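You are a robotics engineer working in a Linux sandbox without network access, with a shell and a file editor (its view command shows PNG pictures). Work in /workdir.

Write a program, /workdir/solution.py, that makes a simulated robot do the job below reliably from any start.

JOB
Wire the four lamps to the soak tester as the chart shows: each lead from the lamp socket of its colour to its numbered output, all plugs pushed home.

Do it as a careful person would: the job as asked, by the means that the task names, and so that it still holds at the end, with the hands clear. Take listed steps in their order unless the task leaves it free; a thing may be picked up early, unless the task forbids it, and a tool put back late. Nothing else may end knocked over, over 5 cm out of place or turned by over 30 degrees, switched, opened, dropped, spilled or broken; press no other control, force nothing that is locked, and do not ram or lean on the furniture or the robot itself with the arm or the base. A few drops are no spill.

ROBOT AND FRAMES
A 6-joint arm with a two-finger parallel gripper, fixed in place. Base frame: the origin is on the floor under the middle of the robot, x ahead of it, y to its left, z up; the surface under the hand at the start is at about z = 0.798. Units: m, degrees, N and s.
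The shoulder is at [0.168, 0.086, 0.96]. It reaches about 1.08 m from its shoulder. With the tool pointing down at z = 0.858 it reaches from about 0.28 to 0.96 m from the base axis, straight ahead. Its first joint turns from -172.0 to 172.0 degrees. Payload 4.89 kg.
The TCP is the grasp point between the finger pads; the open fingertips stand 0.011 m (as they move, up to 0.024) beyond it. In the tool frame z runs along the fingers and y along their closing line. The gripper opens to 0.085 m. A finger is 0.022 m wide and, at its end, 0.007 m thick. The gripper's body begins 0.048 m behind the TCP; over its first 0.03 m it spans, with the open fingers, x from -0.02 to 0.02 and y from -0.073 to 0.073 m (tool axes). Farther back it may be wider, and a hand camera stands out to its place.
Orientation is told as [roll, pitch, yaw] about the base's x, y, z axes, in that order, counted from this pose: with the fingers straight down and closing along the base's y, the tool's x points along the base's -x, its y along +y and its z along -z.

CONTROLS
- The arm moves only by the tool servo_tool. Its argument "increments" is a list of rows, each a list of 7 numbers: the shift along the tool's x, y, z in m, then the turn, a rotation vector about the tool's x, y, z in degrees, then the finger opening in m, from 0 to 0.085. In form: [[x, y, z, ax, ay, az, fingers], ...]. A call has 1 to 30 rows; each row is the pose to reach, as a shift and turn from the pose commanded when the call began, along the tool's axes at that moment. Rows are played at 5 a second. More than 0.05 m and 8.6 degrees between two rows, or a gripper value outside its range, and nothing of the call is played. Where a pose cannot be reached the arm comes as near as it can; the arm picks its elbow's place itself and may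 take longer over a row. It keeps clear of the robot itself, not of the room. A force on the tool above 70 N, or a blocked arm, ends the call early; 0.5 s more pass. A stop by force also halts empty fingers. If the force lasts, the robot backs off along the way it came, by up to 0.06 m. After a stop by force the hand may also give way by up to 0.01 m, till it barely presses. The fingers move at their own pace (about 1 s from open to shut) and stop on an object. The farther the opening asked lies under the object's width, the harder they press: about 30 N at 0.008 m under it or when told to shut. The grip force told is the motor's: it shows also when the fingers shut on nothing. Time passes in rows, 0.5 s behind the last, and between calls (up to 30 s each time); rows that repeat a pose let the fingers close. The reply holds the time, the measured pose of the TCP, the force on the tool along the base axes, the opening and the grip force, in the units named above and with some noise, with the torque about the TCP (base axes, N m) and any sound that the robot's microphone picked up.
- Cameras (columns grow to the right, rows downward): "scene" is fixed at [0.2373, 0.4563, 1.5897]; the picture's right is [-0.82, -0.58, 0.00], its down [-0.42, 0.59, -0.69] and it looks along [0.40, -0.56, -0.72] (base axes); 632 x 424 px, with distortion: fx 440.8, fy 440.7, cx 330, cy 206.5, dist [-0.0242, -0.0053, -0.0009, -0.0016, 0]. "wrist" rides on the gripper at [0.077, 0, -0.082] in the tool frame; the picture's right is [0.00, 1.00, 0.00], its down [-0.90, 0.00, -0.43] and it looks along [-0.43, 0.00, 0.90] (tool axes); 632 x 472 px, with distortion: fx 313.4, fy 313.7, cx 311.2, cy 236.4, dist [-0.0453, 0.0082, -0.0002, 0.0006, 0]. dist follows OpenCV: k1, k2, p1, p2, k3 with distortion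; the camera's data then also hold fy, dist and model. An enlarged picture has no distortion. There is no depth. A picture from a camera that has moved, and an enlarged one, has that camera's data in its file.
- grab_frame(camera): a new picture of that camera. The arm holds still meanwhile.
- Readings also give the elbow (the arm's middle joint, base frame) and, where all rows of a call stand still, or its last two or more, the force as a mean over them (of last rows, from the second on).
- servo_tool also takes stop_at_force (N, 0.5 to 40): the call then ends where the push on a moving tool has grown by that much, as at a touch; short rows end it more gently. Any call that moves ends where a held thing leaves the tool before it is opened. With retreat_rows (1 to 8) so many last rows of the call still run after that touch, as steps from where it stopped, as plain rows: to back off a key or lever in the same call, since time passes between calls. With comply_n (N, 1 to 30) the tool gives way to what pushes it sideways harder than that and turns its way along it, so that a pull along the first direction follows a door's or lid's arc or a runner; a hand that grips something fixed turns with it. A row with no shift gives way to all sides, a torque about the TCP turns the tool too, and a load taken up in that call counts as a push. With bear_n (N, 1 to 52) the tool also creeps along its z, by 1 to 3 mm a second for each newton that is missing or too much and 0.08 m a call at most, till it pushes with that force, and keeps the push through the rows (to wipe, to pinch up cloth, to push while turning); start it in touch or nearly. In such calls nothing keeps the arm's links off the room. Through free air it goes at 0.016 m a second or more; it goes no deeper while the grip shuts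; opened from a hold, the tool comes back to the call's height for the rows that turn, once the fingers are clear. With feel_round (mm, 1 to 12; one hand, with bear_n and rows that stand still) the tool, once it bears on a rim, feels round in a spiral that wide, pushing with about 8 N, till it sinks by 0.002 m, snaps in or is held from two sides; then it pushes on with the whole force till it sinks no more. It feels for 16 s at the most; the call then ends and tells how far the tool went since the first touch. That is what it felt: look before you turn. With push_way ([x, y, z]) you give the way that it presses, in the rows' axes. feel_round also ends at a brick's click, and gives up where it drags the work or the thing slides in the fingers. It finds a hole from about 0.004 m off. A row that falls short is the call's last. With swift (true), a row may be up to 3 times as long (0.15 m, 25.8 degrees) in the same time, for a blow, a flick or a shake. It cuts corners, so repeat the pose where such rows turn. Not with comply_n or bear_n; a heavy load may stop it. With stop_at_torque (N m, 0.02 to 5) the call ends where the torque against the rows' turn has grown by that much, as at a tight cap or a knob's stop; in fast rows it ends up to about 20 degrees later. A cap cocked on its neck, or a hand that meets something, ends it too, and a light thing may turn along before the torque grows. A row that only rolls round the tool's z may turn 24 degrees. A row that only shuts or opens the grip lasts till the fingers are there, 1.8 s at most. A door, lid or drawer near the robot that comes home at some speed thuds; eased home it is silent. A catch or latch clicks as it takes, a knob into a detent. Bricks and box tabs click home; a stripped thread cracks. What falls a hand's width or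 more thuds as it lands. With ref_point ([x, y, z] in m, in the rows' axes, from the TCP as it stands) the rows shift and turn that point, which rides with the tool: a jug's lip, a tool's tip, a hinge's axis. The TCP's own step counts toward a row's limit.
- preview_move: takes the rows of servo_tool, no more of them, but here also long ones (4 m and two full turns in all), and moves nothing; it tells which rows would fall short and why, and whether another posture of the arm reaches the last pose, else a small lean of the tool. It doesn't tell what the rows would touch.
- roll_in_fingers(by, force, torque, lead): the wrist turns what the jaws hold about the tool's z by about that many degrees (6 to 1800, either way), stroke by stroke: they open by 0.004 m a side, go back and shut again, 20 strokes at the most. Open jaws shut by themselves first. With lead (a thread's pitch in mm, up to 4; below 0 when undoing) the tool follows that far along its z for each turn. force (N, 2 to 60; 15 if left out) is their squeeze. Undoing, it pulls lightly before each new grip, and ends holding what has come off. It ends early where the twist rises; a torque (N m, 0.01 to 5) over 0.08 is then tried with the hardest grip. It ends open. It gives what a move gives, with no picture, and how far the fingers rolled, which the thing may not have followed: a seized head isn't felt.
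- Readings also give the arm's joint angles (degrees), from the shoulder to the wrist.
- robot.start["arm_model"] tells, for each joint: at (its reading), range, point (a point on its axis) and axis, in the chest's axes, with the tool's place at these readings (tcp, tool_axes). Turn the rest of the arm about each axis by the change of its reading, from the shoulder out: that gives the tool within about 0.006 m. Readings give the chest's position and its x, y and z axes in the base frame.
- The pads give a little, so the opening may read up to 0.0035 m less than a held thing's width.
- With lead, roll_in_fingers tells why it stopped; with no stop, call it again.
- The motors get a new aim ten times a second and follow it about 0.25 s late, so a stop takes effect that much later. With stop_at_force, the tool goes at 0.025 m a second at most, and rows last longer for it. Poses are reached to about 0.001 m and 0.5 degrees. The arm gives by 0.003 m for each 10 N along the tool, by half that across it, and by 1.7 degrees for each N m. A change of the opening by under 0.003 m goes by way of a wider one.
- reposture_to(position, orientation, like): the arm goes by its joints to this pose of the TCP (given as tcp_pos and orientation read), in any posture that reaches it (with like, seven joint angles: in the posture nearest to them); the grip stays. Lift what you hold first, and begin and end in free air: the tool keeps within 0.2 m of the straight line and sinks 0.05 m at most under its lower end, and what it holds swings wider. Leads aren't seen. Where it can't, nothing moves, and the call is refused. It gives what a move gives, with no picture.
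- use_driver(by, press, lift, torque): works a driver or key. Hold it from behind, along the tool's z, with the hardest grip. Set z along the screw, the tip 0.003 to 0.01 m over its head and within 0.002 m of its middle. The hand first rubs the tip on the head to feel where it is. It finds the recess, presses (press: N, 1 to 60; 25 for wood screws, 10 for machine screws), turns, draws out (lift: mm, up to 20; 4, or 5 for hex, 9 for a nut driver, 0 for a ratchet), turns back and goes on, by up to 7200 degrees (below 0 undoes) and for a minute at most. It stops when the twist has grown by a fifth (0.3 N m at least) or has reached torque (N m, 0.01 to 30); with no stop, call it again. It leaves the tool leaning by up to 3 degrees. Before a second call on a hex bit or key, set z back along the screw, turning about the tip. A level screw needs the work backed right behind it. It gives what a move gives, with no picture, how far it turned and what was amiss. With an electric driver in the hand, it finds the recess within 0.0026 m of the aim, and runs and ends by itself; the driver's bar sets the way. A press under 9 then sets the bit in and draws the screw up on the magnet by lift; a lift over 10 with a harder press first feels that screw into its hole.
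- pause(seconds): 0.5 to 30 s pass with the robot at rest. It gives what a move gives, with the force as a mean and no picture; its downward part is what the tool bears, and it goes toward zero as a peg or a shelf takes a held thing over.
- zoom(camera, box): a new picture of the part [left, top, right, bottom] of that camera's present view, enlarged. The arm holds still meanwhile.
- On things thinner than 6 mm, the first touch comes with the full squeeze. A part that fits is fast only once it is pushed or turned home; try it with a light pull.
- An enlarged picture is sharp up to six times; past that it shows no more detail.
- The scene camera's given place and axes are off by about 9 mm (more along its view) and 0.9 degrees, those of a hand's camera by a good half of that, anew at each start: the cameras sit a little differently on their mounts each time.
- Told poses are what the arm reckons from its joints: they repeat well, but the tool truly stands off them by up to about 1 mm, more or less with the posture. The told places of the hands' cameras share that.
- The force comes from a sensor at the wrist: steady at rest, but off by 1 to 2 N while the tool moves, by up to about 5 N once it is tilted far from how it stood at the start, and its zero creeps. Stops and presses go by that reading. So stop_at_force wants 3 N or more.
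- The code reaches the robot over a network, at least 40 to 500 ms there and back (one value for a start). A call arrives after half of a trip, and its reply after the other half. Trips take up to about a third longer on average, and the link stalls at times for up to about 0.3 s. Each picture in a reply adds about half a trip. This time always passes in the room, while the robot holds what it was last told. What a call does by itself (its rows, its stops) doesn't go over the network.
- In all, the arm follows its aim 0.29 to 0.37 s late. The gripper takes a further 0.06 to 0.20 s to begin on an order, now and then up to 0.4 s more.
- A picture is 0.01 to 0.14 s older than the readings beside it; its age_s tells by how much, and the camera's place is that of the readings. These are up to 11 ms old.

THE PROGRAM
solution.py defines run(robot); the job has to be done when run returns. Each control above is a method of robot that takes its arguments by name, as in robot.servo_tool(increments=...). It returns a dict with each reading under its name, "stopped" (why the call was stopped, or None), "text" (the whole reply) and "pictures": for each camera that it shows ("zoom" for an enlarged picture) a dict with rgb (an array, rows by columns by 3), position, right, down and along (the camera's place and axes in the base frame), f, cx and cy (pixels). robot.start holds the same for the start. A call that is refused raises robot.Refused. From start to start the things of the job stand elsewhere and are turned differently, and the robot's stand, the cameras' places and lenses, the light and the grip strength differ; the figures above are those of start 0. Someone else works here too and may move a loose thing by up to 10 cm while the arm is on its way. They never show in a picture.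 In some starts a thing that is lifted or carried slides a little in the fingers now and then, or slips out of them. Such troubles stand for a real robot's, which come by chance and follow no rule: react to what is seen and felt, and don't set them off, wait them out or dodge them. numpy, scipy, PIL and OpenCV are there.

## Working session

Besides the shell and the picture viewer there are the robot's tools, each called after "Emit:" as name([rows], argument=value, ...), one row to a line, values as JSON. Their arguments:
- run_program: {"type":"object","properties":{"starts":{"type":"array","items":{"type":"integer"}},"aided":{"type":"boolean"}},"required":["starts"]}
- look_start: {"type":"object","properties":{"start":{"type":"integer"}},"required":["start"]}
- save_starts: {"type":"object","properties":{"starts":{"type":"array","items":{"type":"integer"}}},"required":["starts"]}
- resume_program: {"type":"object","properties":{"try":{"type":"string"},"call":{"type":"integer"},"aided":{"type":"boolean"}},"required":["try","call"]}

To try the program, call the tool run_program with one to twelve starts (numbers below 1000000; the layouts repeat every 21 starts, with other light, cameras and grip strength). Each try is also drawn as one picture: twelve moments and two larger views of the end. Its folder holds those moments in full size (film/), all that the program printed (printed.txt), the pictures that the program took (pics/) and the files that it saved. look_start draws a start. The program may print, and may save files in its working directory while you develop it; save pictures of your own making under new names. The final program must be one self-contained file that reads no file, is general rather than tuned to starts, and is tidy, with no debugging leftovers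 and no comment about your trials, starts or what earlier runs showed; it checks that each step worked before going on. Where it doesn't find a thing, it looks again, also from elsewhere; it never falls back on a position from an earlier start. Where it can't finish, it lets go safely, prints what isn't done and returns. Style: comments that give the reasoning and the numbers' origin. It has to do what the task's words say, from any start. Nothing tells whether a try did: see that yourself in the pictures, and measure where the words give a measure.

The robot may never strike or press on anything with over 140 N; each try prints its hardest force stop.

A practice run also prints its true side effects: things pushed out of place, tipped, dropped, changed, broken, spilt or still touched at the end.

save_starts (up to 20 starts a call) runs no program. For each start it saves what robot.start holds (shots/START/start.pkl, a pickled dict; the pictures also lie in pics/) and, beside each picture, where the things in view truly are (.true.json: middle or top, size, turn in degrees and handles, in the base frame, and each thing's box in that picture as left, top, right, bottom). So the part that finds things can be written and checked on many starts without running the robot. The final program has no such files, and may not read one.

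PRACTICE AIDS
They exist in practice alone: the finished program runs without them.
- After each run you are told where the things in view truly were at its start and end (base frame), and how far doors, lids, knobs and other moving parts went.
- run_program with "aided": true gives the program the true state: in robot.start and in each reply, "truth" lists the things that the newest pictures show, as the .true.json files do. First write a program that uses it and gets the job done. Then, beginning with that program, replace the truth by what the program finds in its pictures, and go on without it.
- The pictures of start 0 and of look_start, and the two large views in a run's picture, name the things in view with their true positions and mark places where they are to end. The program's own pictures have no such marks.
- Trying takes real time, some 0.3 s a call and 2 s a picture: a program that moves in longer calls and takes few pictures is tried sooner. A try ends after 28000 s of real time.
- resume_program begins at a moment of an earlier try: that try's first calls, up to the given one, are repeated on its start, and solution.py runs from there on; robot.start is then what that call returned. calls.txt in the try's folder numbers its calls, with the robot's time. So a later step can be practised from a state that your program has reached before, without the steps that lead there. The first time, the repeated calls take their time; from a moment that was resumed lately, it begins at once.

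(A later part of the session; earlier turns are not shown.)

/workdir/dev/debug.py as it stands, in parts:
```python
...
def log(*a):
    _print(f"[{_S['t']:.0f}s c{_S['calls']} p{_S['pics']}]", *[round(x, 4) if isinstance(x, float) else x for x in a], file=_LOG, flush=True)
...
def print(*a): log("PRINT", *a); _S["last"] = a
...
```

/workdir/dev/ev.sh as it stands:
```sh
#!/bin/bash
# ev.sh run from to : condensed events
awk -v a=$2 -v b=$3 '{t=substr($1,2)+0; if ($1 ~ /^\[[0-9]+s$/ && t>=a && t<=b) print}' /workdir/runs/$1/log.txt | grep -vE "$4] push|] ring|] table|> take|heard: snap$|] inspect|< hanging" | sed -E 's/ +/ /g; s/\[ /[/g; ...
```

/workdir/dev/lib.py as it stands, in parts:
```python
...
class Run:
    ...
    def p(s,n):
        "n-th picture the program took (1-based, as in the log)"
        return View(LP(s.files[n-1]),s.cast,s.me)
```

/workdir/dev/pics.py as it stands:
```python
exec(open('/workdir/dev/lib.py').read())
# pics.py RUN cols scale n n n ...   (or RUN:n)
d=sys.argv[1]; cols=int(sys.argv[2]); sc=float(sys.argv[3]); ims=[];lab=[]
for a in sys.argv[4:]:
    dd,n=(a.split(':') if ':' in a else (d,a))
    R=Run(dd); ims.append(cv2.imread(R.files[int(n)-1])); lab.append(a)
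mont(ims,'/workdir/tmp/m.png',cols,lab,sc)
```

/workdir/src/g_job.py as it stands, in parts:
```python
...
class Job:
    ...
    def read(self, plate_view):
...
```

Emit:
run_program(starts=[0,2,3,4,5,9,10,11,13,16,17,18], aided=true)

```text
start 0: the program ran to its end; ended at 1909 s after 1020 calls; force stops 0; side effects: none; picture: runs/023_start0/film.png
truly, at the start (base frame, m): orange test lead middle [0.624, 0.036, 0.743]; orange plug middle [0.477, 0.023, 0.747], turned -79.0 degrees; orange plug middle [0.77, 0.027, 0.747], turned -95.0 degrees; blue test lead middle [0.605, -0.558, 0.743]; blue plug middle [0.458, -0.551, 0.747], turned -93.0 degrees; orange test lead middle [0.532, 0.064, 0.743]; orange plug middle [0.388, 0.059, 0.747], turned -87.0 degrees; orange plug middle [0.676, 0.067, 0.747], turned -89.0 degrees; blue test lead middle [0.663, -0.628, 0.743]; blue plug middle [0.52, -0.609, 0.747], turned -97.0 degrees; blue plug middle [0.806, -0.644, 0.747], turned -95.0 degrees; orange test lead middle [0.54, 0.122, 0.743]; orange plug middle [0.394, 0.115, 0.747], turned -88.0 degrees; orange plug middle [0.687, 0.127, 0.747], turned -88.0 degrees; blue test lead middle [0.571, -0.627, 0.745]; blue plug middle [0.426, -0.644, 0.747], turned -88.0 degrees
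truly, at the end (base frame, m): orange test lead middle [0.665, -0.416, 0.849]; orange plug middle [0.675, -0.47, 0.813], turned -16.0 degrees; orange plug middle [0.595, -0.41, 0.808], turned 33.0 degrees; blue test lead middle [0.57, -0.703, 0.745]; blue plug middle [0.455, -0.669, 0.748], turned -150.0 degrees; blue plug middle [0.667, -0.649, 0.748], turned 15.0 degrees; orange test lead middle [0.649, -0.287, 0.875]; orange plug middle [0.675, -0.23, 0.813], turned -152.0 degrees; orange plug middle [0.595, -0.29, 0.808], turned 122.0 degrees; blue test lead middle [0.608, -0.077, 0.832]; blue plug middle [0.674, -0.049, 0.814], turned -2.0 degrees; blue plug middle [0.566, -0.046, 0.757], turned -171.0 degrees; orange test lead middle [0.63, -0.136, 0.85]; orange plug middle [0.675, -0.17, 0.813], turned -141.0 degrees; orange plug middle [0.595, -0.05, 0.808], turned 115.0 degrees; blue test lead middle [0.638, -0.297, 0.852]
Not done: lamp D, blue lead, to output 6.

start 2: the program ran to its end; ended at 950 s after 578 calls; force stops 0; side effects: none; picture: runs/023_start2/film.png
truly, at the start (base frame, m): orange test lead middle [0.526, 0.175, 0.743]; orange plug middle [0.379, 0.182, 0.747], turned -92.0 degrees; orange plug middle [0.673, 0.173, 0.747], turned -90.0 degrees; blue test lead middle [0.634, -0.42, 0.743]; orange test lead middle [0.602, 0.204, 0.743]; orange plug middle [0.462, 0.236, 0.747], turned -103.0 degrees; orange plug middle [0.742, 0.172, 0.747], turned -105.0 degrees; blue test lead middle [0.625, -0.472, 0.743]; blue plug middle [0.483, -0.457, 0.747], turned -96.0 degrees; blue plug middle [0.768, -0.486, 0.747], turned -96.0 degrees; orange test lead middle [0.532, 0.253, 0.743]; orange plug middle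 [0.386, 0.239, 0.747], turned -85.0 degrees; orange plug middle [0.678, 0.265, 0.747], turned -85.0 degrees; blue test lead middle [0.553, -0.484, 0.743]; blue plug middle [0.406, -0.471, 0.747], turned -95.0 degrees; blue plug middle [0.699, -0.494, 0.747], turned -94.0 degrees
truly, at the end (base frame, m): orange test lead middle [0.627, 0.012, 0.849]; orange plug middle [0.675, -0.02, 0.813], turned -150.0 degrees; orange plug middle [0.594, 0.1, 0.808], turned 123.0 degrees; blue test lead middle [0.633, -0.267, 0.853]; blue plug middle [0.675, -0.26, 0.813], turned -159.0 degrees; blue plug middle [0.595, -0.2, 0.808], turned 128.0 degrees; orange test lead middle [0.648, -0.137, 0.874]; orange plug middle [0.675, -0.08, 0.813], turned -160.0 degrees; orange plug middle [0.595, -0.14, 0.808], turned 120.0 degrees; blue test lead middle [0.633, -0.147, 0.851]; blue plug middle [0.675, -0.14, 0.813], turned -151.0 degrees; blue plug middle [0.595, -0.08, 0.808], turned 105.0 degrees; orange test lead middle [0.655, -0.251, 0.853]; orange plug middle [0.675, -0.319, 0.814], turned -15.0 degrees; orange plug middle [0.595, -0.259, 0.809], turned 50.0 degrees; blue test lead middle [0.658, -0.274, 0.871]
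All eight leads are plugged in as the chart shows.

start 3: the program ran to its end; ended at 916 s after 541 calls; force stops 0; side effects: none; picture: runs/023_start3/film.png
truly, at the start (base frame, m): orange test lead middle [0.499, 0.125, 0.743]; orange plug middle [0.352, 0.119, 0.747], turned -88.0 degrees; orange plug middle [0.645, 0.129, 0.747], turned -88.0 degrees; blue test lead middle [0.509, -0.45, 0.743]; blue plug middle [0.362, -0.452, 0.747], turned -89.0 degrees; blue plug middle [0.656, -0.447, 0.747], turned -89.0 degrees; orange test lead middle [0.517, 0.182, 0.743]; orange plug middle [0.374, 0.192, 0.747], turned -93.0 degrees; orange plug middle [0.661, 0.175, 0.747], turned -93.0 degrees; blue test lead middle [0.507, -0.501, 0.743]; blue plug middle [0.363, -0.5, 0.747], turned -90.0 degrees; blue plug middle [0.651, -0.5, 0.747], turned -90.0 degrees; orange test lead middle [0.567, 0.256, 0.743]; orange plug middle [0.43, 0.307, 0.747], turned -109.0 degrees; orange plug middle [0.706, 0.214, 0.747], turned -101.0 degrees; blue test lead middle [0.487, -0.549, 0.743]
truly, at the end (base frame, m): orange test lead middle [0.607, -0.066, 0.874]; orange plug middle [0.546, -0.07, 0.808], turned -22.0 degrees; orange plug middle [0.625, -0.01, 0.813], turned 10.0 degrees; blue test lead middle [0.605, -0.329, 0.873]; blue plug middle [0.625, -0.25, 0.813], turned -157.0 degrees; blue plug middle [0.545, -0.37, 0.808], turned 120.0 degrees; orange test lead middle [0.613, -0.325, 0.831]; orange plug middle [0.625, -0.37, 0.813], turned -31.0 degrees; orange plug middle [0.545, -0.31, 0.808], turned 47.0 degrees; blue test lead middle [0.582, -0.315, 0.857]; blue plug middle [0.624, -0.309, 0.816], turned -160.0 degrees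; blue plug middle [0.545, -0.25, 0.808], turned 131.0 degrees; orange test lead middle [0.579, -0.034, 0.843]; orange plug middle [0.625, -0.07, 0.813], turned -147.0 degrees; orange plug middle [0.545, 0.05, 0.808], turned 114.0 degrees; blue test lead middle [0.586, -0.196, 0.853]
All eight leads are plugged in as the chart shows.

start 4: the program ran to its end; ended at 1969 s after 1033 calls; force stops 0; side effects: none; picture: runs/023_start4/film.png
truly, at the start (base frame, m): orange test lead middle [0.49, 0.128, 0.743]; orange plug middle [0.343, 0.128, 0.747], turned -89.0 degrees; orange plug middle [0.637, 0.13, 0.747], turned -87.0 degrees; blue test lead middle [0.578, -0.465, 0.743]; blue plug middle [0.432, -0.478, 0.747], turned -85.0 degrees; blue plug middle [0.725, -0.451, 0.747], turned -85.0 degrees; orange test lead middle [0.606, 0.139, 0.743]; orange plug middle [0.463, 0.151, 0.747], turned -94.0 degrees; orange plug middle [0.749, 0.127, 0.747], turned -95.0 degrees; blue test lead middle [0.495, -0.488, 0.743]; blue plug middle [0.352, -0.496, 0.747], turned -86.0 degrees; blue plug middle [0.639, -0.478, 0.747], turned -86.0 degrees; orange test lead middle [0.551, 0.193, 0.743]; orange plug middle [0.405, 0.213, 0.747], turned -98.0 degrees; orange plug middle [0.696, 0.172, 0.747], turned -98.0 degrees; blue test lead middle [0.55, -0.555, 0.743]
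truly, at the end (base frame, m): orange test lead middle [0.608, -0.193, 0.863]; orange plug middle [0.625, -0.13, 0.813], turned -157.0 degrees; orange plug middle [0.545, -0.19, 0.809], turned 137.0 degrees; blue test lead middle [0.553, -0.498, 0.751]; blue plug middle [0.447, -0.53, 0.748], turned 3.0 degrees; blue plug middle [0.676, -0.485, 0.753], turned -25.0 degrees; orange test lead middle [0.613, -0.314, 0.857]; orange plug middle [0.625, -0.37, 0.813], turned -22.0 degrees; orange plug middle [0.545, -0.31, 0.808], turned 53.0 degrees; blue test lead middle [0.598, -0.184, 0.832]; blue plug middle [0.545, -0.131, 0.809], turned -15.0 degrees; blue plug middle [0.625, -0.19, 0.813], turned 124.0 degrees; orange test lead middle [0.616, 0.0, 0.832]; orange plug middle [0.625, -0.07, 0.813], turned -50.0 degrees; orange plug middle [0.546, 0.05, 0.809], turned -44.0 degrees; blue test lead middle [0.561, 0.041, 0.823]
Not done: lamp C, blue lead, to output 7.

start 5: the program ran to its end; ended at 1877 s after 1020 calls; force stops 0; side effects: none; picture: runs/023_start5/film.png
truly, at the start (base frame, m): orange test lead middle [0.658, 0.092, 0.743]; orange plug middle [0.511, 0.086, 0.747], turned -88.0 degrees; orange plug middle [0.804, 0.096, 0.747], turned -88.0 degrees; blue test lead middle [0.64, -0.514, 0.743]; blue plug middle [0.494, -0.51, 0.747], turned -91.0 degrees; blue plug middle [0.787, -0.517, 0.747], turned -91.0 degrees; orange test lead middle [0.724, 0.127, 0.743]; orange plug middle [0.581, 0.132, 0.747], turned -92.0 degrees; orange plug middle [0.868, 0.122, 0.747], turned -92.0 degrees; blue test lead middle [0.657, -0.551, 0.743]; blue plug middle [0.513, -0.55, 0.747], turned -90.0 degrees; blue plug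 middle [0.801, -0.55, 0.747], turned -90.0 degrees; orange test lead middle [0.696, 0.178, 0.743]; orange plug middle [0.549, 0.167, 0.747], turned -86.0 degrees; orange plug middle [0.842, 0.188, 0.747], turned -86.0 degrees; blue test lead middle [0.733, -0.626, 0.743]
truly, at the end (base frame, m): orange test lead middle [0.76, -0.363, 0.858]; orange plug middle [0.775, -0.42, 0.813], turned -15.0 degrees; orange plug middle [0.695, -0.36, 0.808], turned 32.0 degrees; blue test lead middle [0.772, 0.042, 0.804]; blue plug middle [0.775, 0.0, 0.813], turned -139.0 degrees; blue plug middle [0.738, 0.033, 0.757], turned 21.0 degrees; orange test lead middle [0.749, -0.237, 0.875]; orange plug middle [0.775, -0.179, 0.814], turned -152.0 degrees; orange plug middle [0.695, -0.24, 0.808], turned 112.0 degrees; blue test lead middle [0.854, -0.64, 0.756]; blue plug middle [0.899, -0.718, 0.748], turned 121.0 degrees; blue plug middle [0.816, -0.545, 0.748], turned -41.0 degrees; orange test lead middle [0.731, -0.086, 0.856]; orange plug middle [0.775, -0.12, 0.813], turned -143.0 degrees; orange plug middle [0.695, 0.0, 0.808], turned 88.0 degrees; blue test lead middle [0.724, -0.182, 0.861]
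Not done: lamp C, blue lead, to output 7.

start 9: the program ran to its end; ended at 1869 s after 918 calls; force stops 0; side effects: none; picture: runs/023_start9/film.png
truly, at the start (base frame, m): orange test lead middle [0.558, -0.279, 0.743]; orange plug middle [0.455, -0.175, 0.747], turned -136.0 degrees; orange plug middle [0.66, -0.385, 0.747], turned -136.0 degrees; blue test lead middle [0.133, -0.709, 0.743]; blue plug middle [0.026, -0.609, 0.747], turned -133.0 degrees; blue plug middle [0.241, -0.809, 0.747], turned -133.0 degrees; orange test lead middle [0.589, -0.254, 0.743]; orange plug middle [0.491, -0.149, 0.747], turned -137.0 degrees; orange plug middle [0.689, -0.358, 0.747], turned -137.0 degrees; blue test lead middle [0.179, -0.797, 0.743]; blue plug middle [0.082, -0.69, 0.747], turned -137.0 degrees; blue plug middle [0.277, -0.902, 0.747], turned -137.0 degrees; orange test lead middle [0.708, -0.315, 0.743]; orange plug middle [0.613, -0.202, 0.747], turned -140.0 degrees; orange plug middle [0.801, -0.428, 0.747], turned -140.0 degrees; blue test lead middle [0.105, -0.795, 0.743]
truly, at the end (base frame, m): orange test lead middle [0.316, -0.695, 0.851]; orange plug middle [0.286, -0.739, 0.813], turned -60.0 degrees; orange plug middle [0.272, -0.64, 0.808], turned -15.0 degrees; blue test lead middle [0.041, -0.856, 0.746]; blue plug middle [0.144, -0.918, 0.748], turned 124.0 degrees; orange test lead middle [0.413, -0.598, 0.855]; orange plug middle [0.456, -0.569, 0.813], turned 163.0 degrees; orange plug middle [0.357, -0.555, 0.808], turned 132.0 degrees; blue test lead middle [0.39, -0.567, 0.832]; blue plug middle [0.4, -0.513, 0.808], turned 2.0 degrees; blue plug middle [0.414, -0.611, 0.813], turned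 -74.0 degrees; orange test lead middle [0.488, -0.51, 0.868]; orange plug middle [0.541, -0.484, 0.813], turned 165.0 degrees; orange plug middle [0.442, -0.47, 0.808], turned 98.0 degrees; blue test lead middle [0.493, -0.4, 0.836]; blue plug middle [0.414, -0.289, 0.814], turned -165.0 degrees
Not done: lamp D, blue lead, to output 6.

start 10: the program ran to its end; ended at 1703 s after 1043 calls; force stops 0; side effects: none; picture: runs/023_start10/film.png
truly, at the start (base frame, m): orange test lead middle [0.299, 0.404, 0.743]; orange plug middle [0.194, 0.302, 0.747], turned -46.0 degrees; orange plug middle [0.406, 0.506, 0.747], turned -46.0 degrees; blue test lead middle [0.722, 0.001, 0.743]; blue plug middle [0.622, -0.106, 0.747], turned -42.0 degrees; blue plug middle [0.82, 0.11, 0.747], turned -42.0 degrees; orange test lead middle [0.34, 0.508, 0.744]; orange plug middle [0.229, 0.416, 0.747], turned -48.0 degrees; orange plug middle [0.458, 0.589, 0.747], turned -56.0 degrees; blue test lead middle [0.729, -0.047, 0.743]; blue plug middle [0.63, -0.151, 0.747], turned -44.0 degrees; blue plug middle [0.828, 0.058, 0.747], turned -44.0 degrees; orange test lead middle [0.235, 0.468, 0.743]; orange plug middle [0.156, 0.345, 0.747], turned -30.0 degrees; orange plug middle [0.321, 0.586, 0.747], turned -35.0 degrees; blue test lead middle [0.787, -0.064, 0.743]
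truly, at the end (base frame, m): orange test lead middle [0.513, 0.344, 0.873]; orange plug middle [0.485, 0.399, 0.814], turned -97.0 degrees; orange plug middle [0.471, 0.301, 0.808], turned 173.0 degrees; blue test lead middle [0.593, 0.257, 0.834]; blue plug middle [0.513, 0.258, 0.808], turned -13.0 degrees; blue plug middle [0.612, 0.272, 0.814], turned 170.0 degrees; orange test lead middle [0.687, 0.105, 0.84]; orange plug middle [0.641, 0.13, 0.809], turned -143.0 degrees; orange plug middle [0.739, 0.145, 0.813], turned 125.0 degrees; blue test lead middle [0.658, 0.121, 0.814]; blue plug middle [0.696, 0.187, 0.814], turned -120.0 degrees; blue plug middle [0.617, 0.151, 0.76], turned 126.0 degrees; orange test lead middle [0.609, 0.263, 0.842]; orange plug middle [0.57, 0.314, 0.813], turned -104.0 degrees; orange plug middle [0.556, 0.216, 0.809], turned 178.0 degrees; blue test lead middle [0.703, 0.174, 0.85]
All eight leads are plugged in as the chart shows.

start 11: the program ran to its end; ended at 1937 s after 975 calls; force stops 0; side effects: none; picture: runs/023_start11/film.png
truly, at the start (base frame, m): orange test lead middle [0.608, 0.073, 0.743]; orange plug middle [0.461, 0.075, 0.747], turned -91.0 degrees; orange plug middle [0.755, 0.07, 0.747], turned -91.0 degrees; blue test lead middle [0.711, -0.487, 0.743]; blue plug middle [0.565, -0.492, 0.747], turned -88.0 degrees; blue plug middle [0.858, -0.48, 0.747], turned -88.0 degrees; orange test lead middle [0.736, 0.146, 0.743]; orange plug middle [0.593, 0.141, 0.747], turned -87.0 degrees; orange plug middle [0.88, 0.155, 0.747], turned -85.0 degrees; blue test lead middle [0.687, -0.558, 0.745]; blue plug middle [0.546, -0.536, 0.747], turned -102.0 degrees; blue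 plug middle [0.831, -0.56, 0.747], turned -91.0 degrees; orange test lead middle [0.693, 0.214, 0.744]; orange plug middle [0.548, 0.187, 0.747], turned -82.0 degrees; orange plug middle [0.838, 0.237, 0.747], turned -82.0 degrees; blue test lead middle [0.641, -0.551, 0.743]
truly, at the end (base frame, m): orange test lead middle [0.677, -0.089, 0.851]; orange plug middle [0.725, -0.12, 0.813], turned -143.0 degrees; orange plug middle [0.645, 0.0, 0.808], turned 99.0 degrees; blue test lead middle [0.697, -0.057, 0.878]; blue plug middle [0.646, -0.06, 0.808], turned -91.0 degrees; blue plug middle [0.725, 0.001, 0.814], turned 31.0 degrees; orange test lead middle [0.715, -0.363, 0.846]; orange plug middle [0.725, -0.42, 0.813], turned -29.0 degrees; orange plug middle [0.645, -0.36, 0.808], turned 62.0 degrees; blue test lead middle [0.777, -0.517, 0.757]; blue plug middle [0.842, -0.419, 0.749], turned -143.0 degrees; blue plug middle [0.665, -0.545, 0.748], turned -136.0 degrees; orange test lead middle [0.711, -0.231, 0.87]; orange plug middle [0.725, -0.18, 0.813], turned -124.0 degrees; orange plug middle [0.645, -0.24, 0.808], turned 108.0 degrees; blue test lead middle [0.657, -0.351, 0.841]
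Not done: lamp C, blue lead, to output 7.

start 13: the program ran to its end; ended at 1890 s after 1003 calls; force stops 0; side effects: sk blue lead0 b on the floor; picture: runs/023_start13/film.png
truly, at the start (base frame, m): orange test lead middle [0.329, 0.455, 0.743]; orange plug middle [0.22, 0.357, 0.747], turned -48.0 degrees; orange plug middle [0.439, 0.552, 0.747], turned -48.0 degrees; blue test lead middle [0.755, 0.043, 0.743]; blue plug middle [0.657, -0.066, 0.747], turned -42.0 degrees; blue plug middle [0.853, 0.152, 0.747], turned -42.0 degrees; orange test lead middle [0.301, 0.487, 0.743]; orange plug middle [0.199, 0.386, 0.747], turned -45.0 degrees; orange plug middle [0.402, 0.589, 0.747], turned -45.0 degrees; blue test lead middle [0.795, 0.027, 0.743]; blue plug middle [0.696, -0.078, 0.747], turned -43.0 degrees; blue plug middle [0.892, 0.132, 0.747], turned -43.0 degrees; orange test lead middle [0.304, 0.59, 0.743]; orange plug middle [0.215, 0.472, 0.747], turned -37.0 degrees; orange plug middle [0.393, 0.706, 0.747], turned -37.0 degrees; blue test lead middle [0.9, 0.07, 0.743]
truly, at the end (base frame, m): orange test lead middle [0.715, 0.213, 0.853]; orange plug middle [0.774, 0.18, 0.813], turned 31.0 degrees; orange plug middle [0.676, 0.167, 0.809], turned 64.0 degrees; blue test lead middle [0.32, -0.028, 0.016]; blue plug middle [0.24, -0.01, 0.053], turned 179.0 degrees; orange test lead middle [0.625, 0.29, 0.874]; orange plug middle [0.604, 0.35, 0.813], turned -109.0 degrees; orange plug middle [0.59, 0.251, 0.808], turned 162.0 degrees; blue test lead middle [0.465, 0.43, 0.842]; blue plug middle [0.402, 0.394, 0.771], turned 60.0 degrees; blue plug middle [0.477, 0.477, 0.813], turned 180.0 degrees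; orange test lead middle [0.508, 0.385, 0.85]; orange plug middle [0.562, 0.393, 0.813], turned -97.0 degrees; orange plug middle [0.421, 0.421, 0.808], turned 140.0 degrees; blue test lead middle [0.693, 0.193, 0.829]; blue plug middle [0.718, 0.124, 0.808], turned -1.0 degrees
Not done: lamp C, blue lead, to output 7.

start 16: the program ran to its end; ended at 1828 s after 1094 calls; force stops 0; side effects: none; picture: runs/023_start16/film.png
truly, at the start (base frame, m): orange test lead middle [0.485, -0.22, 0.743]; orange plug middle [0.388, -0.109, 0.747], turned -137.0 degrees; orange plug middle [0.571, -0.339, 0.747], turned -146.0 degrees; blue test lead middle [0.034, -0.652, 0.746]; blue plug middle [-0.058, -0.54, 0.747], turned -133.0 degrees; blue plug middle [0.078, -0.787, 0.747], turned -172.0 degrees; orange test lead middle [0.557, -0.263, 0.743]; orange plug middle [0.464, -0.153, 0.747], turned -135.0 degrees; orange plug middle [0.639, -0.381, 0.747], turned -149.0 degrees; blue test lead middle [0.145, -0.73, 0.743]; blue plug middle [0.027, -0.65, 0.747], turned -130.0 degrees; blue plug middle [0.272, -0.798, 0.747], turned -115.0 degrees; orange test lead middle [0.561, -0.187, 0.743]; orange plug middle [0.474, -0.069, 0.747], turned -144.0 degrees; orange plug middle [0.648, -0.306, 0.747], turned -144.0 degrees; blue test lead middle [0.06, -0.717, 0.743]
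truly, at the end (base frame, m): orange test lead middle [0.231, -0.618, 0.837]; orange plug middle [0.216, -0.668, 0.813], turned 48.0 degrees; orange plug middle [0.202, -0.569, 0.809], turned 128.0 degrees; blue test lead middle [0.221, -0.625, 0.857]; blue plug middle [0.301, -0.583, 0.814], turned 137.0 degrees; blue plug middle [0.159, -0.611, 0.808], turned -10.0 degrees; orange test lead middle [0.326, -0.518, 0.875]; orange plug middle [0.386, -0.498, 0.814], turned 159.0 degrees; orange plug middle [0.286, -0.484, 0.808], turned 91.0 degrees; blue test lead middle [0.324, -0.509, 0.839]; blue plug middle [0.328, -0.442, 0.809], turned -30.0 degrees; blue plug middle [0.343, -0.541, 0.813], turned 61.0 degrees; orange test lead middle [0.42, -0.399, 0.851]; orange plug middle [0.428, -0.456, 0.813], turned 175.0 degrees; orange plug middle [0.456, -0.314, 0.808], turned 69.0 degrees; blue test lead middle [0.138, -0.664, 0.745]
Not done: lamp C, blue lead, to output 7.

start 17: the program ran to its end; ended at 1093 s after 589 calls; force stops 0; side effects: none; picture: runs/023_start17/film.png
truly, at the start (base frame, m): orange test lead middle [0.631, 0.233, 0.743]; orange plug middle [0.485, 0.229, 0.747], turned -89.0 degrees; orange plug middle [0.778, 0.236, 0.747], turned -89.0 degrees; blue test lead middle [0.671, -0.338, 0.743]; blue plug middle [0.526, -0.358, 0.747], turned -82.0 degrees; blue plug middle [0.817, -0.317, 0.747], turned -82.0 degrees; orange test lead middle [0.625, 0.273, 0.743]; orange plug middle [0.481, 0.276, 0.747], turned -91.0 degrees; orange plug middle [0.768, 0.273, 0.747], turned -91.0 degrees; blue test lead middle [0.604, -0.392, 0.743]; blue plug middle [0.461, -0.404, 0.747], turned -85.0 degrees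; blue plug middle [0.747, -0.377, 0.747], turned -85.0 degrees; orange test lead middle [0.582, 0.33, 0.743]; orange plug middle [0.436, 0.318, 0.747], turned -86.0 degrees; orange plug middle [0.728, 0.34, 0.747], turned -86.0 degrees; blue test lead middle [0.582, -0.444, 0.743]
truly, at the end (base frame, m): orange test lead middle [0.702, -0.088, 0.875]; orange plug middle [0.725, -0.03, 0.813], turned -141.0 degrees; orange plug middle [0.646, -0.09, 0.809], turned 112.0 degrees; blue test lead middle [0.672, -0.211, 0.843]; blue plug middle [0.725, -0.21, 0.813], turned -159.0 degrees; blue plug middle [0.645, -0.149, 0.809], turned 133.0 degrees; orange test lead middle [0.714, -0.212, 0.845]; orange plug middle [0.725, -0.27, 0.813], turned -30.0 degrees; orange plug middle [0.645, -0.21, 0.808], turned 57.0 degrees; blue test lead middle [0.698, 0.098, 0.844]; blue plug middle [0.726, 0.15, 0.813], turned -91.0 degrees; blue plug middle [0.645, 0.09, 0.808], turned -170.0 degrees; orange test lead middle [0.68, 0.063, 0.848]; orange plug middle [0.725, 0.03, 0.813], turned -151.0 degrees; orange plug middle [0.645, 0.15, 0.808], turned 105.0 degrees; blue test lead middle [0.71, -0.226, 0.868]
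All eight leads are plugged in as the chart shows.

start 18: the program ran to its end; ended at 1885 s after 1227 calls; force stops 0; side effects: none; picture: runs/023_start18/film.png
truly, at the start (base frame, m): orange test lead middle [0.68, 0.158, 0.743]; orange plug middle [0.536, 0.131, 0.747], turned -80.0 degrees; orange plug middle [0.824, 0.183, 0.747], turned -80.0 degrees; blue test lead middle [0.629, -0.477, 0.743]; blue plug middle [0.484, -0.459, 0.747], turned -97.0 degrees; blue plug middle [0.775, -0.494, 0.747], turned -97.0 degrees; orange test lead middle [0.593, 0.155, 0.745]; orange plug middle [0.449, 0.158, 0.747], turned -91.0 degrees; orange plug middle [0.735, 0.136, 0.747], turned -99.0 degrees; blue test lead middle [0.533, -0.506, 0.743]; blue plug middle [0.389, -0.501, 0.747], turned -92.0 degrees; blue plug middle [0.677, -0.509, 0.747], turned -92.0 degrees; orange test lead middle [0.603, 0.213, 0.743]; orange plug middle [0.458, 0.236, 0.747], turned -99.0 degrees; orange plug middle [0.747, 0.188, 0.747], turned -99.0 degrees; blue test lead middle [0.575, -0.556, 0.743]
truly, at the end (base frame, m): orange test lead middle [0.627, -0.037, 0.843]; orange plug middle [0.675, -0.07, 0.813], turned -150.0 degrees; orange plug middle [0.595, 0.05, 0.808], turned 122.0 degrees; blue test lead middle [0.616, -0.185, 0.826]; blue plug middle [0.675, -0.19, 0.813], turned 108.0 degrees; blue plug middle [0.595, -0.13, 0.808], turned 115.0 degrees; orange test lead middle [0.612, -0.317, 0.834]; orange plug middle [0.567, -0.307, 0.762], turned -162.0 degrees; orange plug middle [0.675, -0.37, 0.813], turned 71.0 degrees; blue test lead middle [0.636, -0.317, 0.847]; blue plug middle [0.675, -0.31, 0.814], turned -153.0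 degrees; blue plug middle [0.595, -0.25, 0.808], turned 134.0 degrees; orange test lead middle [0.666, -0.185, 0.864]; orange plug middle [0.675, -0.13, 0.813], turned -140.0 degrees; orange plug middle [0.597, -0.19, 0.81], turned 150.0 degrees; blue test lead middle [0.663, -0.329, 0.851]
Not done: lamp D, orange lead, to output 8.
```

```bash
cd /workdir && cat runs/023_start*/log.txt | grep PRINT | grep -v "Not done" | sed -E 's/^\[[^]]*\] PRINT //; s/Output [0-9]/Output/; s/[0-9]+\.[0-9] mm/N mm/' | cut -c1-110 | sort | uniq -c | sort -rn | head -30; cat > tmp/v1.py <<'E'
import re,glob,sys,collections
T=collections.defaultdict(list)
for f in sorted(glob.glob(f'runs/{sys.argv[1]}_start*/log.txt')):
    ls=open(f).read().splitlines(); st=f.split('start')[1].split('/')[0]; cur=None; res=[]
    for l in ls:
        m=re.search(r'VARIANT (\d+) (-?1) (\d) (\S+) (\d)',l)
        if m: cur=m.groups(); pos=None
        if cur and '] side Plug' in l: pos=re.search(r'c=\[(.*?)\]',l)[1].split(); pin=re.search(r'pin=\[(.*?)\]',l)[1].split()
        if cur and ('PRINT' in l or ('> pick' in l)):
            ok='> pick' in l; o=int(cur[0]); ly=min((.18,.06,-.06,-.18),key=lambda y:abs(y-(.21-.06*(o-8))))
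            d='' if not pos else '(%d,%+d)'%(float(pos[0])*1e3,(float(pos[1])-ly)*1e3*int(cur[1]))
            T[(o if o>13 else 'near' if cur[2]=='1' else 'far',cur[3],cur[4])].append(('' if ok else '*' if 'cannot be gripped' in l else '?')+f'{o}'+d+('' if ok else f'@{st}')); cur=None
for k in sorted(T,key=str): print(k,' '.join(T[k]))
E
python3 tmp/v1.py 023
```

```text
     69 Output: the free end cannot be gripped where it lies.
     32 Output: the plug is not seen between the pads.
     20 Output: the fingers landed on something.
      9 Output: the plug sits badly in the fingers.
      7 Output: there is no room for the fingers at the blue plug.
      5 Output: no loose blue lead can be had.
      4 All eight leads are plugged in as the chart shows.
      2 Output: the plug does not snap home.
      2 Output: the pin does not find the socket.
      2 A plug that is not seen to be home: the fingers found no plug in the socket.
      1 Pressing a plug home: the fingers found no plug in the socket.
      1 Output: the orange plug is not where it was.
      1 Output: the fingers shut to N mm, which is no plug.
      1 Output: the fingers found no plug in the socket.
      1 Output: no clear way to a viewpoint.
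      1 Output: a move ended early: stopped in row 9: the held thing left the tool; the commanded pose is now the meas
      1 Letting go: a move ended early: stopped in row 15: the held thing left the tool; the commanded pose is now the
('far', '-0.018', '0') 12(-88,+0) *8@13 *8@17 12(-151,-32) *12@4
('far', '-0.018', '1') 12(-98,-6) *12@10 *12@2 10(-121,-17) 10(-92,-10)
('far', '0.003', '0') *10@11 *10@18 ?10@4
('far', '0.003', '1') 10(-107,+18) 10(-92,+33) 12(-100,+11) *12(-27,+22)@16 12(-99,-24) *10@2 8(-92,+8)
('far', '0.022', '0') 8(-125,+24) 8(-106,+13) 12(-115,-8) ?12@5 12(-81,+34)
('far', '0.022', '1') 8(-121,+19) 10(-103,+17) 10(-83,-17) 10(-117,+33) *8(-102,+42)@2
('near', '-0.018', '0') 13(-85,+10) 9(-81,-23) 9(-57,-19) 9(-79,-23)
('near', '-0.018', '1') *13@0 13(-78,-9) 13(-86,-20) 11(-84,-25) 11(-89,+9) *11@9
('near', '0.003', '0') 11(-81,+0) 11(-112,-5) 11(-59,+23)
('near', '0.003', '1') *11@0 11(-68,+12) *13@17 11(-96,-24) 9(-83,-5) 9(-104,+24) *9(-109,+61)@9
('near', '0.022', '0') *9(-111,+61)@11 9(-91,+25) 13(-79,+34) 9(-81,+27) ?13@5 *13@9
('near', '0.022', '1') *9(-109,+62)@0 9(-76,+21) *11@13 *11(-100,+61)@16 11(-110,+36) 9(-102,+30)
(14, '-0.018', '1') ?14@13 ?14@16 ?14@17
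(14, '0.003', '0') 14(-85,+14) ?14@5 ?14@9
(14, '0.022', '0') ?14@0 ?14@10 14(-91,+35)
(14, '0.022', '1') ?14@11 ?14@18 ?14@4 ?14@4
(15, '-0.018', '1') 15(-91,-1) *15@16 15(-102,-4)
(15, '0.003', '0') 15(-86,+17) 15(-94,+11) 15(-90,+17)
(15, '0.022', '0') 15(-93,+34) 15(-90,+34) 15(-66,+59) 15(-95,+16)
(15, '0.022', '1') 15(-86,+37) 15(-86,+43) 15(-47,+60) *15@18 15(-93,+35)
```

```bash
cd /workdir && for s in 0 11; do echo == $s; dev/ev.sh 023_start$s 90 480 "VARIANT|] top|] side|SOUND|closed|" 150 | head -48; done
```

```text
== 0
[100s c59 p12] > pick Grip(c=[-0.093 -0.146 0.019] pin=[-0.934 -0.359 -0.002] cost=0.0 sl40) 6 [. .]
[107s c62 p13] pick sees (c=[-0.093 -0.146 0.019] pin=[-0.934 -0.358 -0.005] s=0.88) ['c=[-0.092 -0.148 0.019] yaw=21 tilt=90']
[117s c67 p13] > plug_in 6
[119s c69 p14] held: slide 0.0 depth 0.7 y 0.9 tilt -1.2
[131s c77 p14] > wire 14
[135s c80 p15] > pick Grip(c=[-0.138 -0.291 -0.049] pin=[-0.999 0.044 0.] cost=1.0 sl46) 14
[141s c83 p16] pick sees (c=[-0.138 -0.29 -0.049] pin=[-0.999 0.049 0.] s=0.93) ['c=[-0.137 -0.292 -0.048] yaw=177 tilt=90']
[147s c86 p16] > lay 14 0
[172s c94 p17] > plug_in 14
[174s c96 p18] PRINT Output 7: the plug is not seen between the pads.
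[175s c97 p18] > lay_out
[195s c103 p18] STOP stopped in row 6: the force on the tool changed by as much as was asked; the commanded pose now lies on the row's line, as far al
[202s c109 p19] > pick Grip(c=[0.207 -0.383 -0.049] pin=[0.995 -0.099 0.] cost=0.0 sl40) 14
[209s c112 p20] pick sees (c=[0.207 -0.384 -0.049] pin=[0.995 -0.097 0.] s=1.00) ['c=[0.206 -0.384 -0.047] yaw=174 tilt=90']
[214s c115 p20] > lay 14 1
[241s c123 p21] > plug_in 14
[243s c125 p22] PRINT Output 7: the plug is not seen between the pads.
[245s c126 p22] > lay_out
[268s c133 p22] STOP stopped in row 8: the force on the tool changed by as much as was asked; the commanded pose now lies on the row's line, as far al
[276s c139 p23] > pick Grip(c=[-0.132 -0.34 -0.049] pin=[-1. 0.029 0.] cost=0.0 sl40) 14
[283s c142 p24] pick sees (c=[-0.132 -0.339 -0.049] pin=[-0.999 0.04 0.] s=1.00) ['c=[-0.13 -0.34 -0.047] yaw=177 tilt=90']
[289s c145 p24] > lay 14 2
[314s c153 p25] > plug_in 14
[316s c155 p26] PRINT Output 7: the plug is not seen between the pads.
[318s c156 p26] > lay_out
[338s c162 p26] STOP stopped in row 6: the force on the tool changed by as much as was asked; the commanded pose now lies on the row's line, as far al
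[345s c168 p27] > pick Grip(c=[-0.156 -0.371 -0.049] pin=[-0.988 -0.154 0.] cost=0.0 sl40) 14
[353s c171 p28] pick sees (c=[-0.156 -0.371 -0.049] pin=[-0.989 -0.149 0.] s=1.00) ['c=[-0.155 -0.372 -0.047] yaw=9 tilt=90']
[359s c174 p28] > lay 14 3
[384s c182 p29] > plug_in 14
[386s c184 p30] PRINT Output 7: the plug is not seen between the pads.
[388s c185 p30] > lay_out
[408s c191 p30] STOP stopped in row 8: the force on the tool changed by as much as was asked; the commanded pose now lies on the row's line, as far al
[415s c197 p31] > pick Grip(c=[-0.034 -0.332 -0.049] pin=[0.886 0.464 0.] cost=0.0 sl40) 14
[420s c200 p32] pick sees (c=[-0.031 -0.331 -0.049] pin=[0.878 0.479 0.] s=0.85) ['c=[-0.033 -0.333 -0.046] yaw=39 tilt=99']
[426s c203 p32] > lay 14 4
[452s c211 p33] > plug_in 14
[454s c213 p34] PRINT Output 7: the plug is not seen between the pads.
[455s c214 p34] > lay_out
[476s c220 p34] STOP stopped in row 8: the force on the tool changed by as much as was asked; the commanded pose now lies on the row's line, as far al
== 11
[99s c51 p13] > pick Grip(c=[-0.086 -0.143 0.018] pin=[-0.945 -0.328 -0.008] cost=0.6 sl40) 6 [. .]
[106s c54 p14] pick sees (c=[-0.086 -0.143 0.018] pin=[-0.945 -0.327 -0.012] s=0.93) ['c=[-0.086 -0.143 0.018] yaw=19 tilt=90']
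[117s c59 p14] > plug_in 6
[119s c61 p15] held: slide -0.7 depth 1.1 y 0.7 tilt -1.5
[133s c69 p15] > wire 14
[138s c72 p16] > pick Grip(c=[0.139 -0.302 -0.049] pin=[0.975 0.224 0.] cost=0.0 sl40) 14
[144s c75 p17] pick sees (c=[0.139 -0.302 -0.049] pin=[0.974 0.227 0.] s=1.00) []
[151s c78 p17] > lay 14 0
[179s c86 p18] > plug_in 14
[181s c88 p19] held: slide 1.0 depth -10.6 y 0.1 tilt 3.7
[183s c90 p20] held: slide -0.0 depth -3.6 y -0.6 tilt -2.2
[185s c92 p21] held: slide 0.1 depth -0.5 y -0.4 tilt 0.3
[257s c131 p21] PRINT Output 7: the pin does not find the socket.
[258s c132 p21] > lay_out
[282s c139 p21] STOP stopped in row 7: the force on the tool changed by as much as was asked; the commanded pose now lies on the row's line, as far al
[292s c145 p22] > pick Grip(c=[0.181 -0.357 -0.049] pin=[0.979 0.205 0.] cost=0.0 sl40) 14
[298s c148 p23] pick sees (c=[0.18 -0.357 -0.049] pin=[0.979 0.203 0.] s=1.00) ['c=[0.179 -0.356 -0.048] yaw=12 tilt=90']
[304s c151 p23] > lay 14 1
[333s c159 p24] > plug_in 14
[335s c161 p25] PRINT Output 7: the plug is not seen between the pads.
[337s c162 p25] > lay_out
[358s c168 p25] STOP stopped in row 7: the force on the tool changed by as much as was asked; the commanded pose now lies on the row's line, as far al
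[366s c174 p26] > pick Grip(c=[-0.081 -0.282 -0.049] pin=[-0.992 0.13 0.] cost=2.1 sl46) 14
[373s c177 p27] pick sees (c=[-0.081 -0.282 -0.049] pin=[-0.999 -0.043 0.] s=0.79) ['c=[-0.08 -0.282 -0.049] yaw=2 tilt=90']
[377s c179 p27] STOP stopped in row 6: the force on the tool changed by as much as was asked; the commanded pose now lies on the row's line, as far al
[377s c179 p27] PRINT Output 7: the fingers landed on something.
[387s c186 p28] > pick Grip(c=[0.134 -0.41 -0.049] pin=[0.333 -0.943 0.] cost=1.5 sl49) 14
[398s c190 p29] pick sees (c=[0.134 -0.409 -0.049] pin=[0.338 -0.941 0.] s=0.86) []
[404s c193 p29] > lay 14 3
[435s c202 p30] > plug_in 14
[437s c204 p31] held: slide 0.0 depth -4.8 y -0.8 tilt 6.4
[437s c204 p31] PRINT Output 7: the plug sits badly in the fingers.
[439s c205 p31] > lay_out
[460s c211 p31] STOP stopped in row 6: the force on the tool changed by as much as was asked; the commanded pose now lies on the row's line, as far al
[468s c217 p32] > pick Grip(c=[-0.138 -0.387 -0.049] pin=[-0.975 -0.223 0.] cost=0.0 sl40) 14
[478s c220 p33] pick sees (c=[-0.138 -0.387 -0.049] pin=[-0.978 -0.211 0.] s=1.00) ['c=[-0.137 -0.387 -0.048] yaw=12 tilt=90']
```

```bash
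cd /workdir && python3 dev/pics.py 023_start0 4 0.62 18 22 26 023_start11:19 023_start11:25 023_start11:31 023_start11:23 023_start11:27
```

```text
(no output)
```

View /workdir/tmp/m.png

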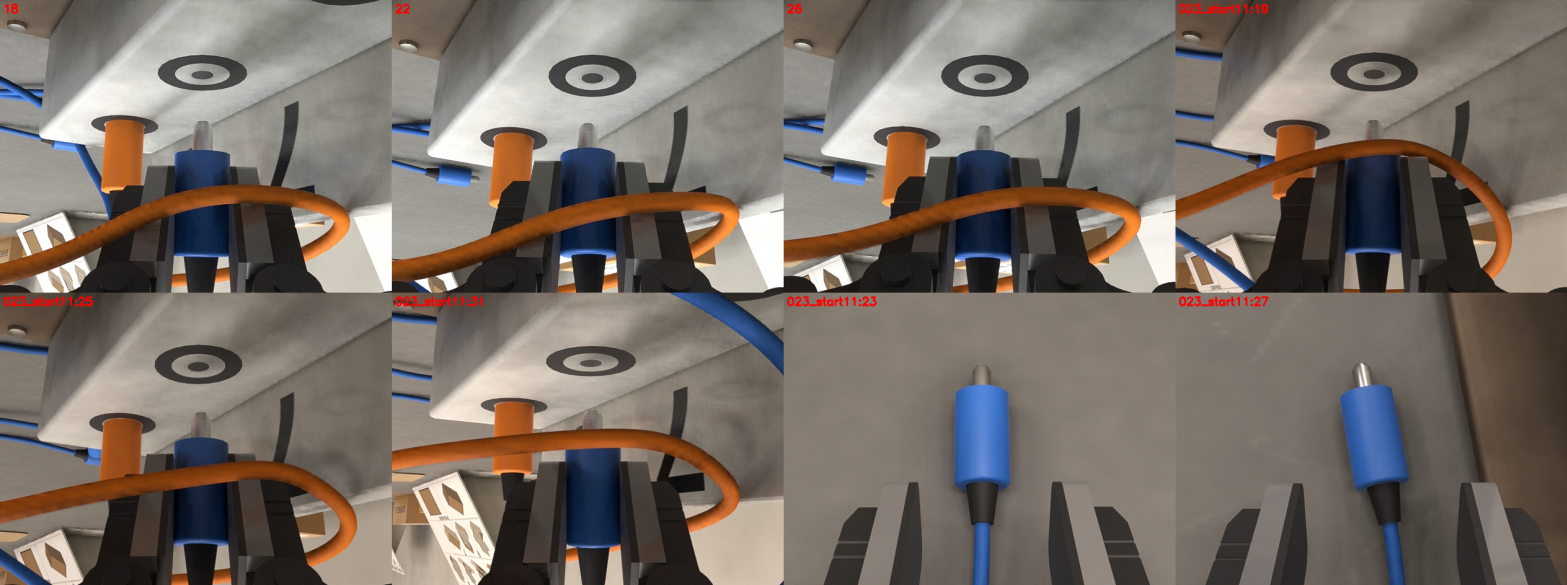

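```bash
cd /workdir && cat > tmp/v2.py <<'E'
import re,glob,sys
out=[]
for f in sorted(glob.glob(f'runs/{sys.argv[1]}_start*/log.txt')):
    ls=open(f).read().splitlines(); d=f.split('/')[1]; cur=None
    for l in ls:
        m=re.search(r'VARIANT (\d+) (-?1) (\d) (\S+) (\d)',l)
        if m: cur=m.groups(); top=None
        if cur and '] top' in l: top=re.search(r' p(\d+)\]',l)[1]
        if cur and ('PRINT' in l or ('> pick' in l)):
            if 'cannot be gripped' in l and '] side Plug' not in ls[ls.index(l)-1]: out.append(f'{d}:{top}'); print(d,top,cur,file=sys.stderr)
            cur=None
print(*out)
E
python3 dev/pics.py x 4 0.62 $(python3 tmp/v2.py 023)
```

```text
023_start0 44 ('13', '-1', '1', '-0.018', '1')
023_start0 81 ('11', '-1', '1', '0.003', '1')
023_start10 58 ('12', '-1', '0', '-0.018', '1')
023_start11 69 ('10', '-1', '0', '0.003', '0')
023_start13 124 ('11', '-1', '1', '0.022', '1')
023_start13 168 ('8', '-1', '0', '-0.018', '0')
023_start16 12 ('15', '-1', '1', '-0.018', '1')
023_start17 33 ('13', '-1', '1', '0.003', '1')
023_start17 79 ('8', '-1', '0', '-0.018', '0')
023_start18 78 ('10', '-1', '0', '0.003', '0')
023_start18 178 ('15', '1', '0', '0.022', '1')
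023_start2 36 ('12', '-1', '0', '-0.018', '1')
023_start2 56 ('10', '-1', '0', '0.003', '1')
023_start4 55 ('12', '-1', '0', '-0.018', '0')
023_start9 44 ('13', '-1', '1', '0.022', '0')
023_start9 78 ('11', '-1', '1', '-0.018', '1')
```

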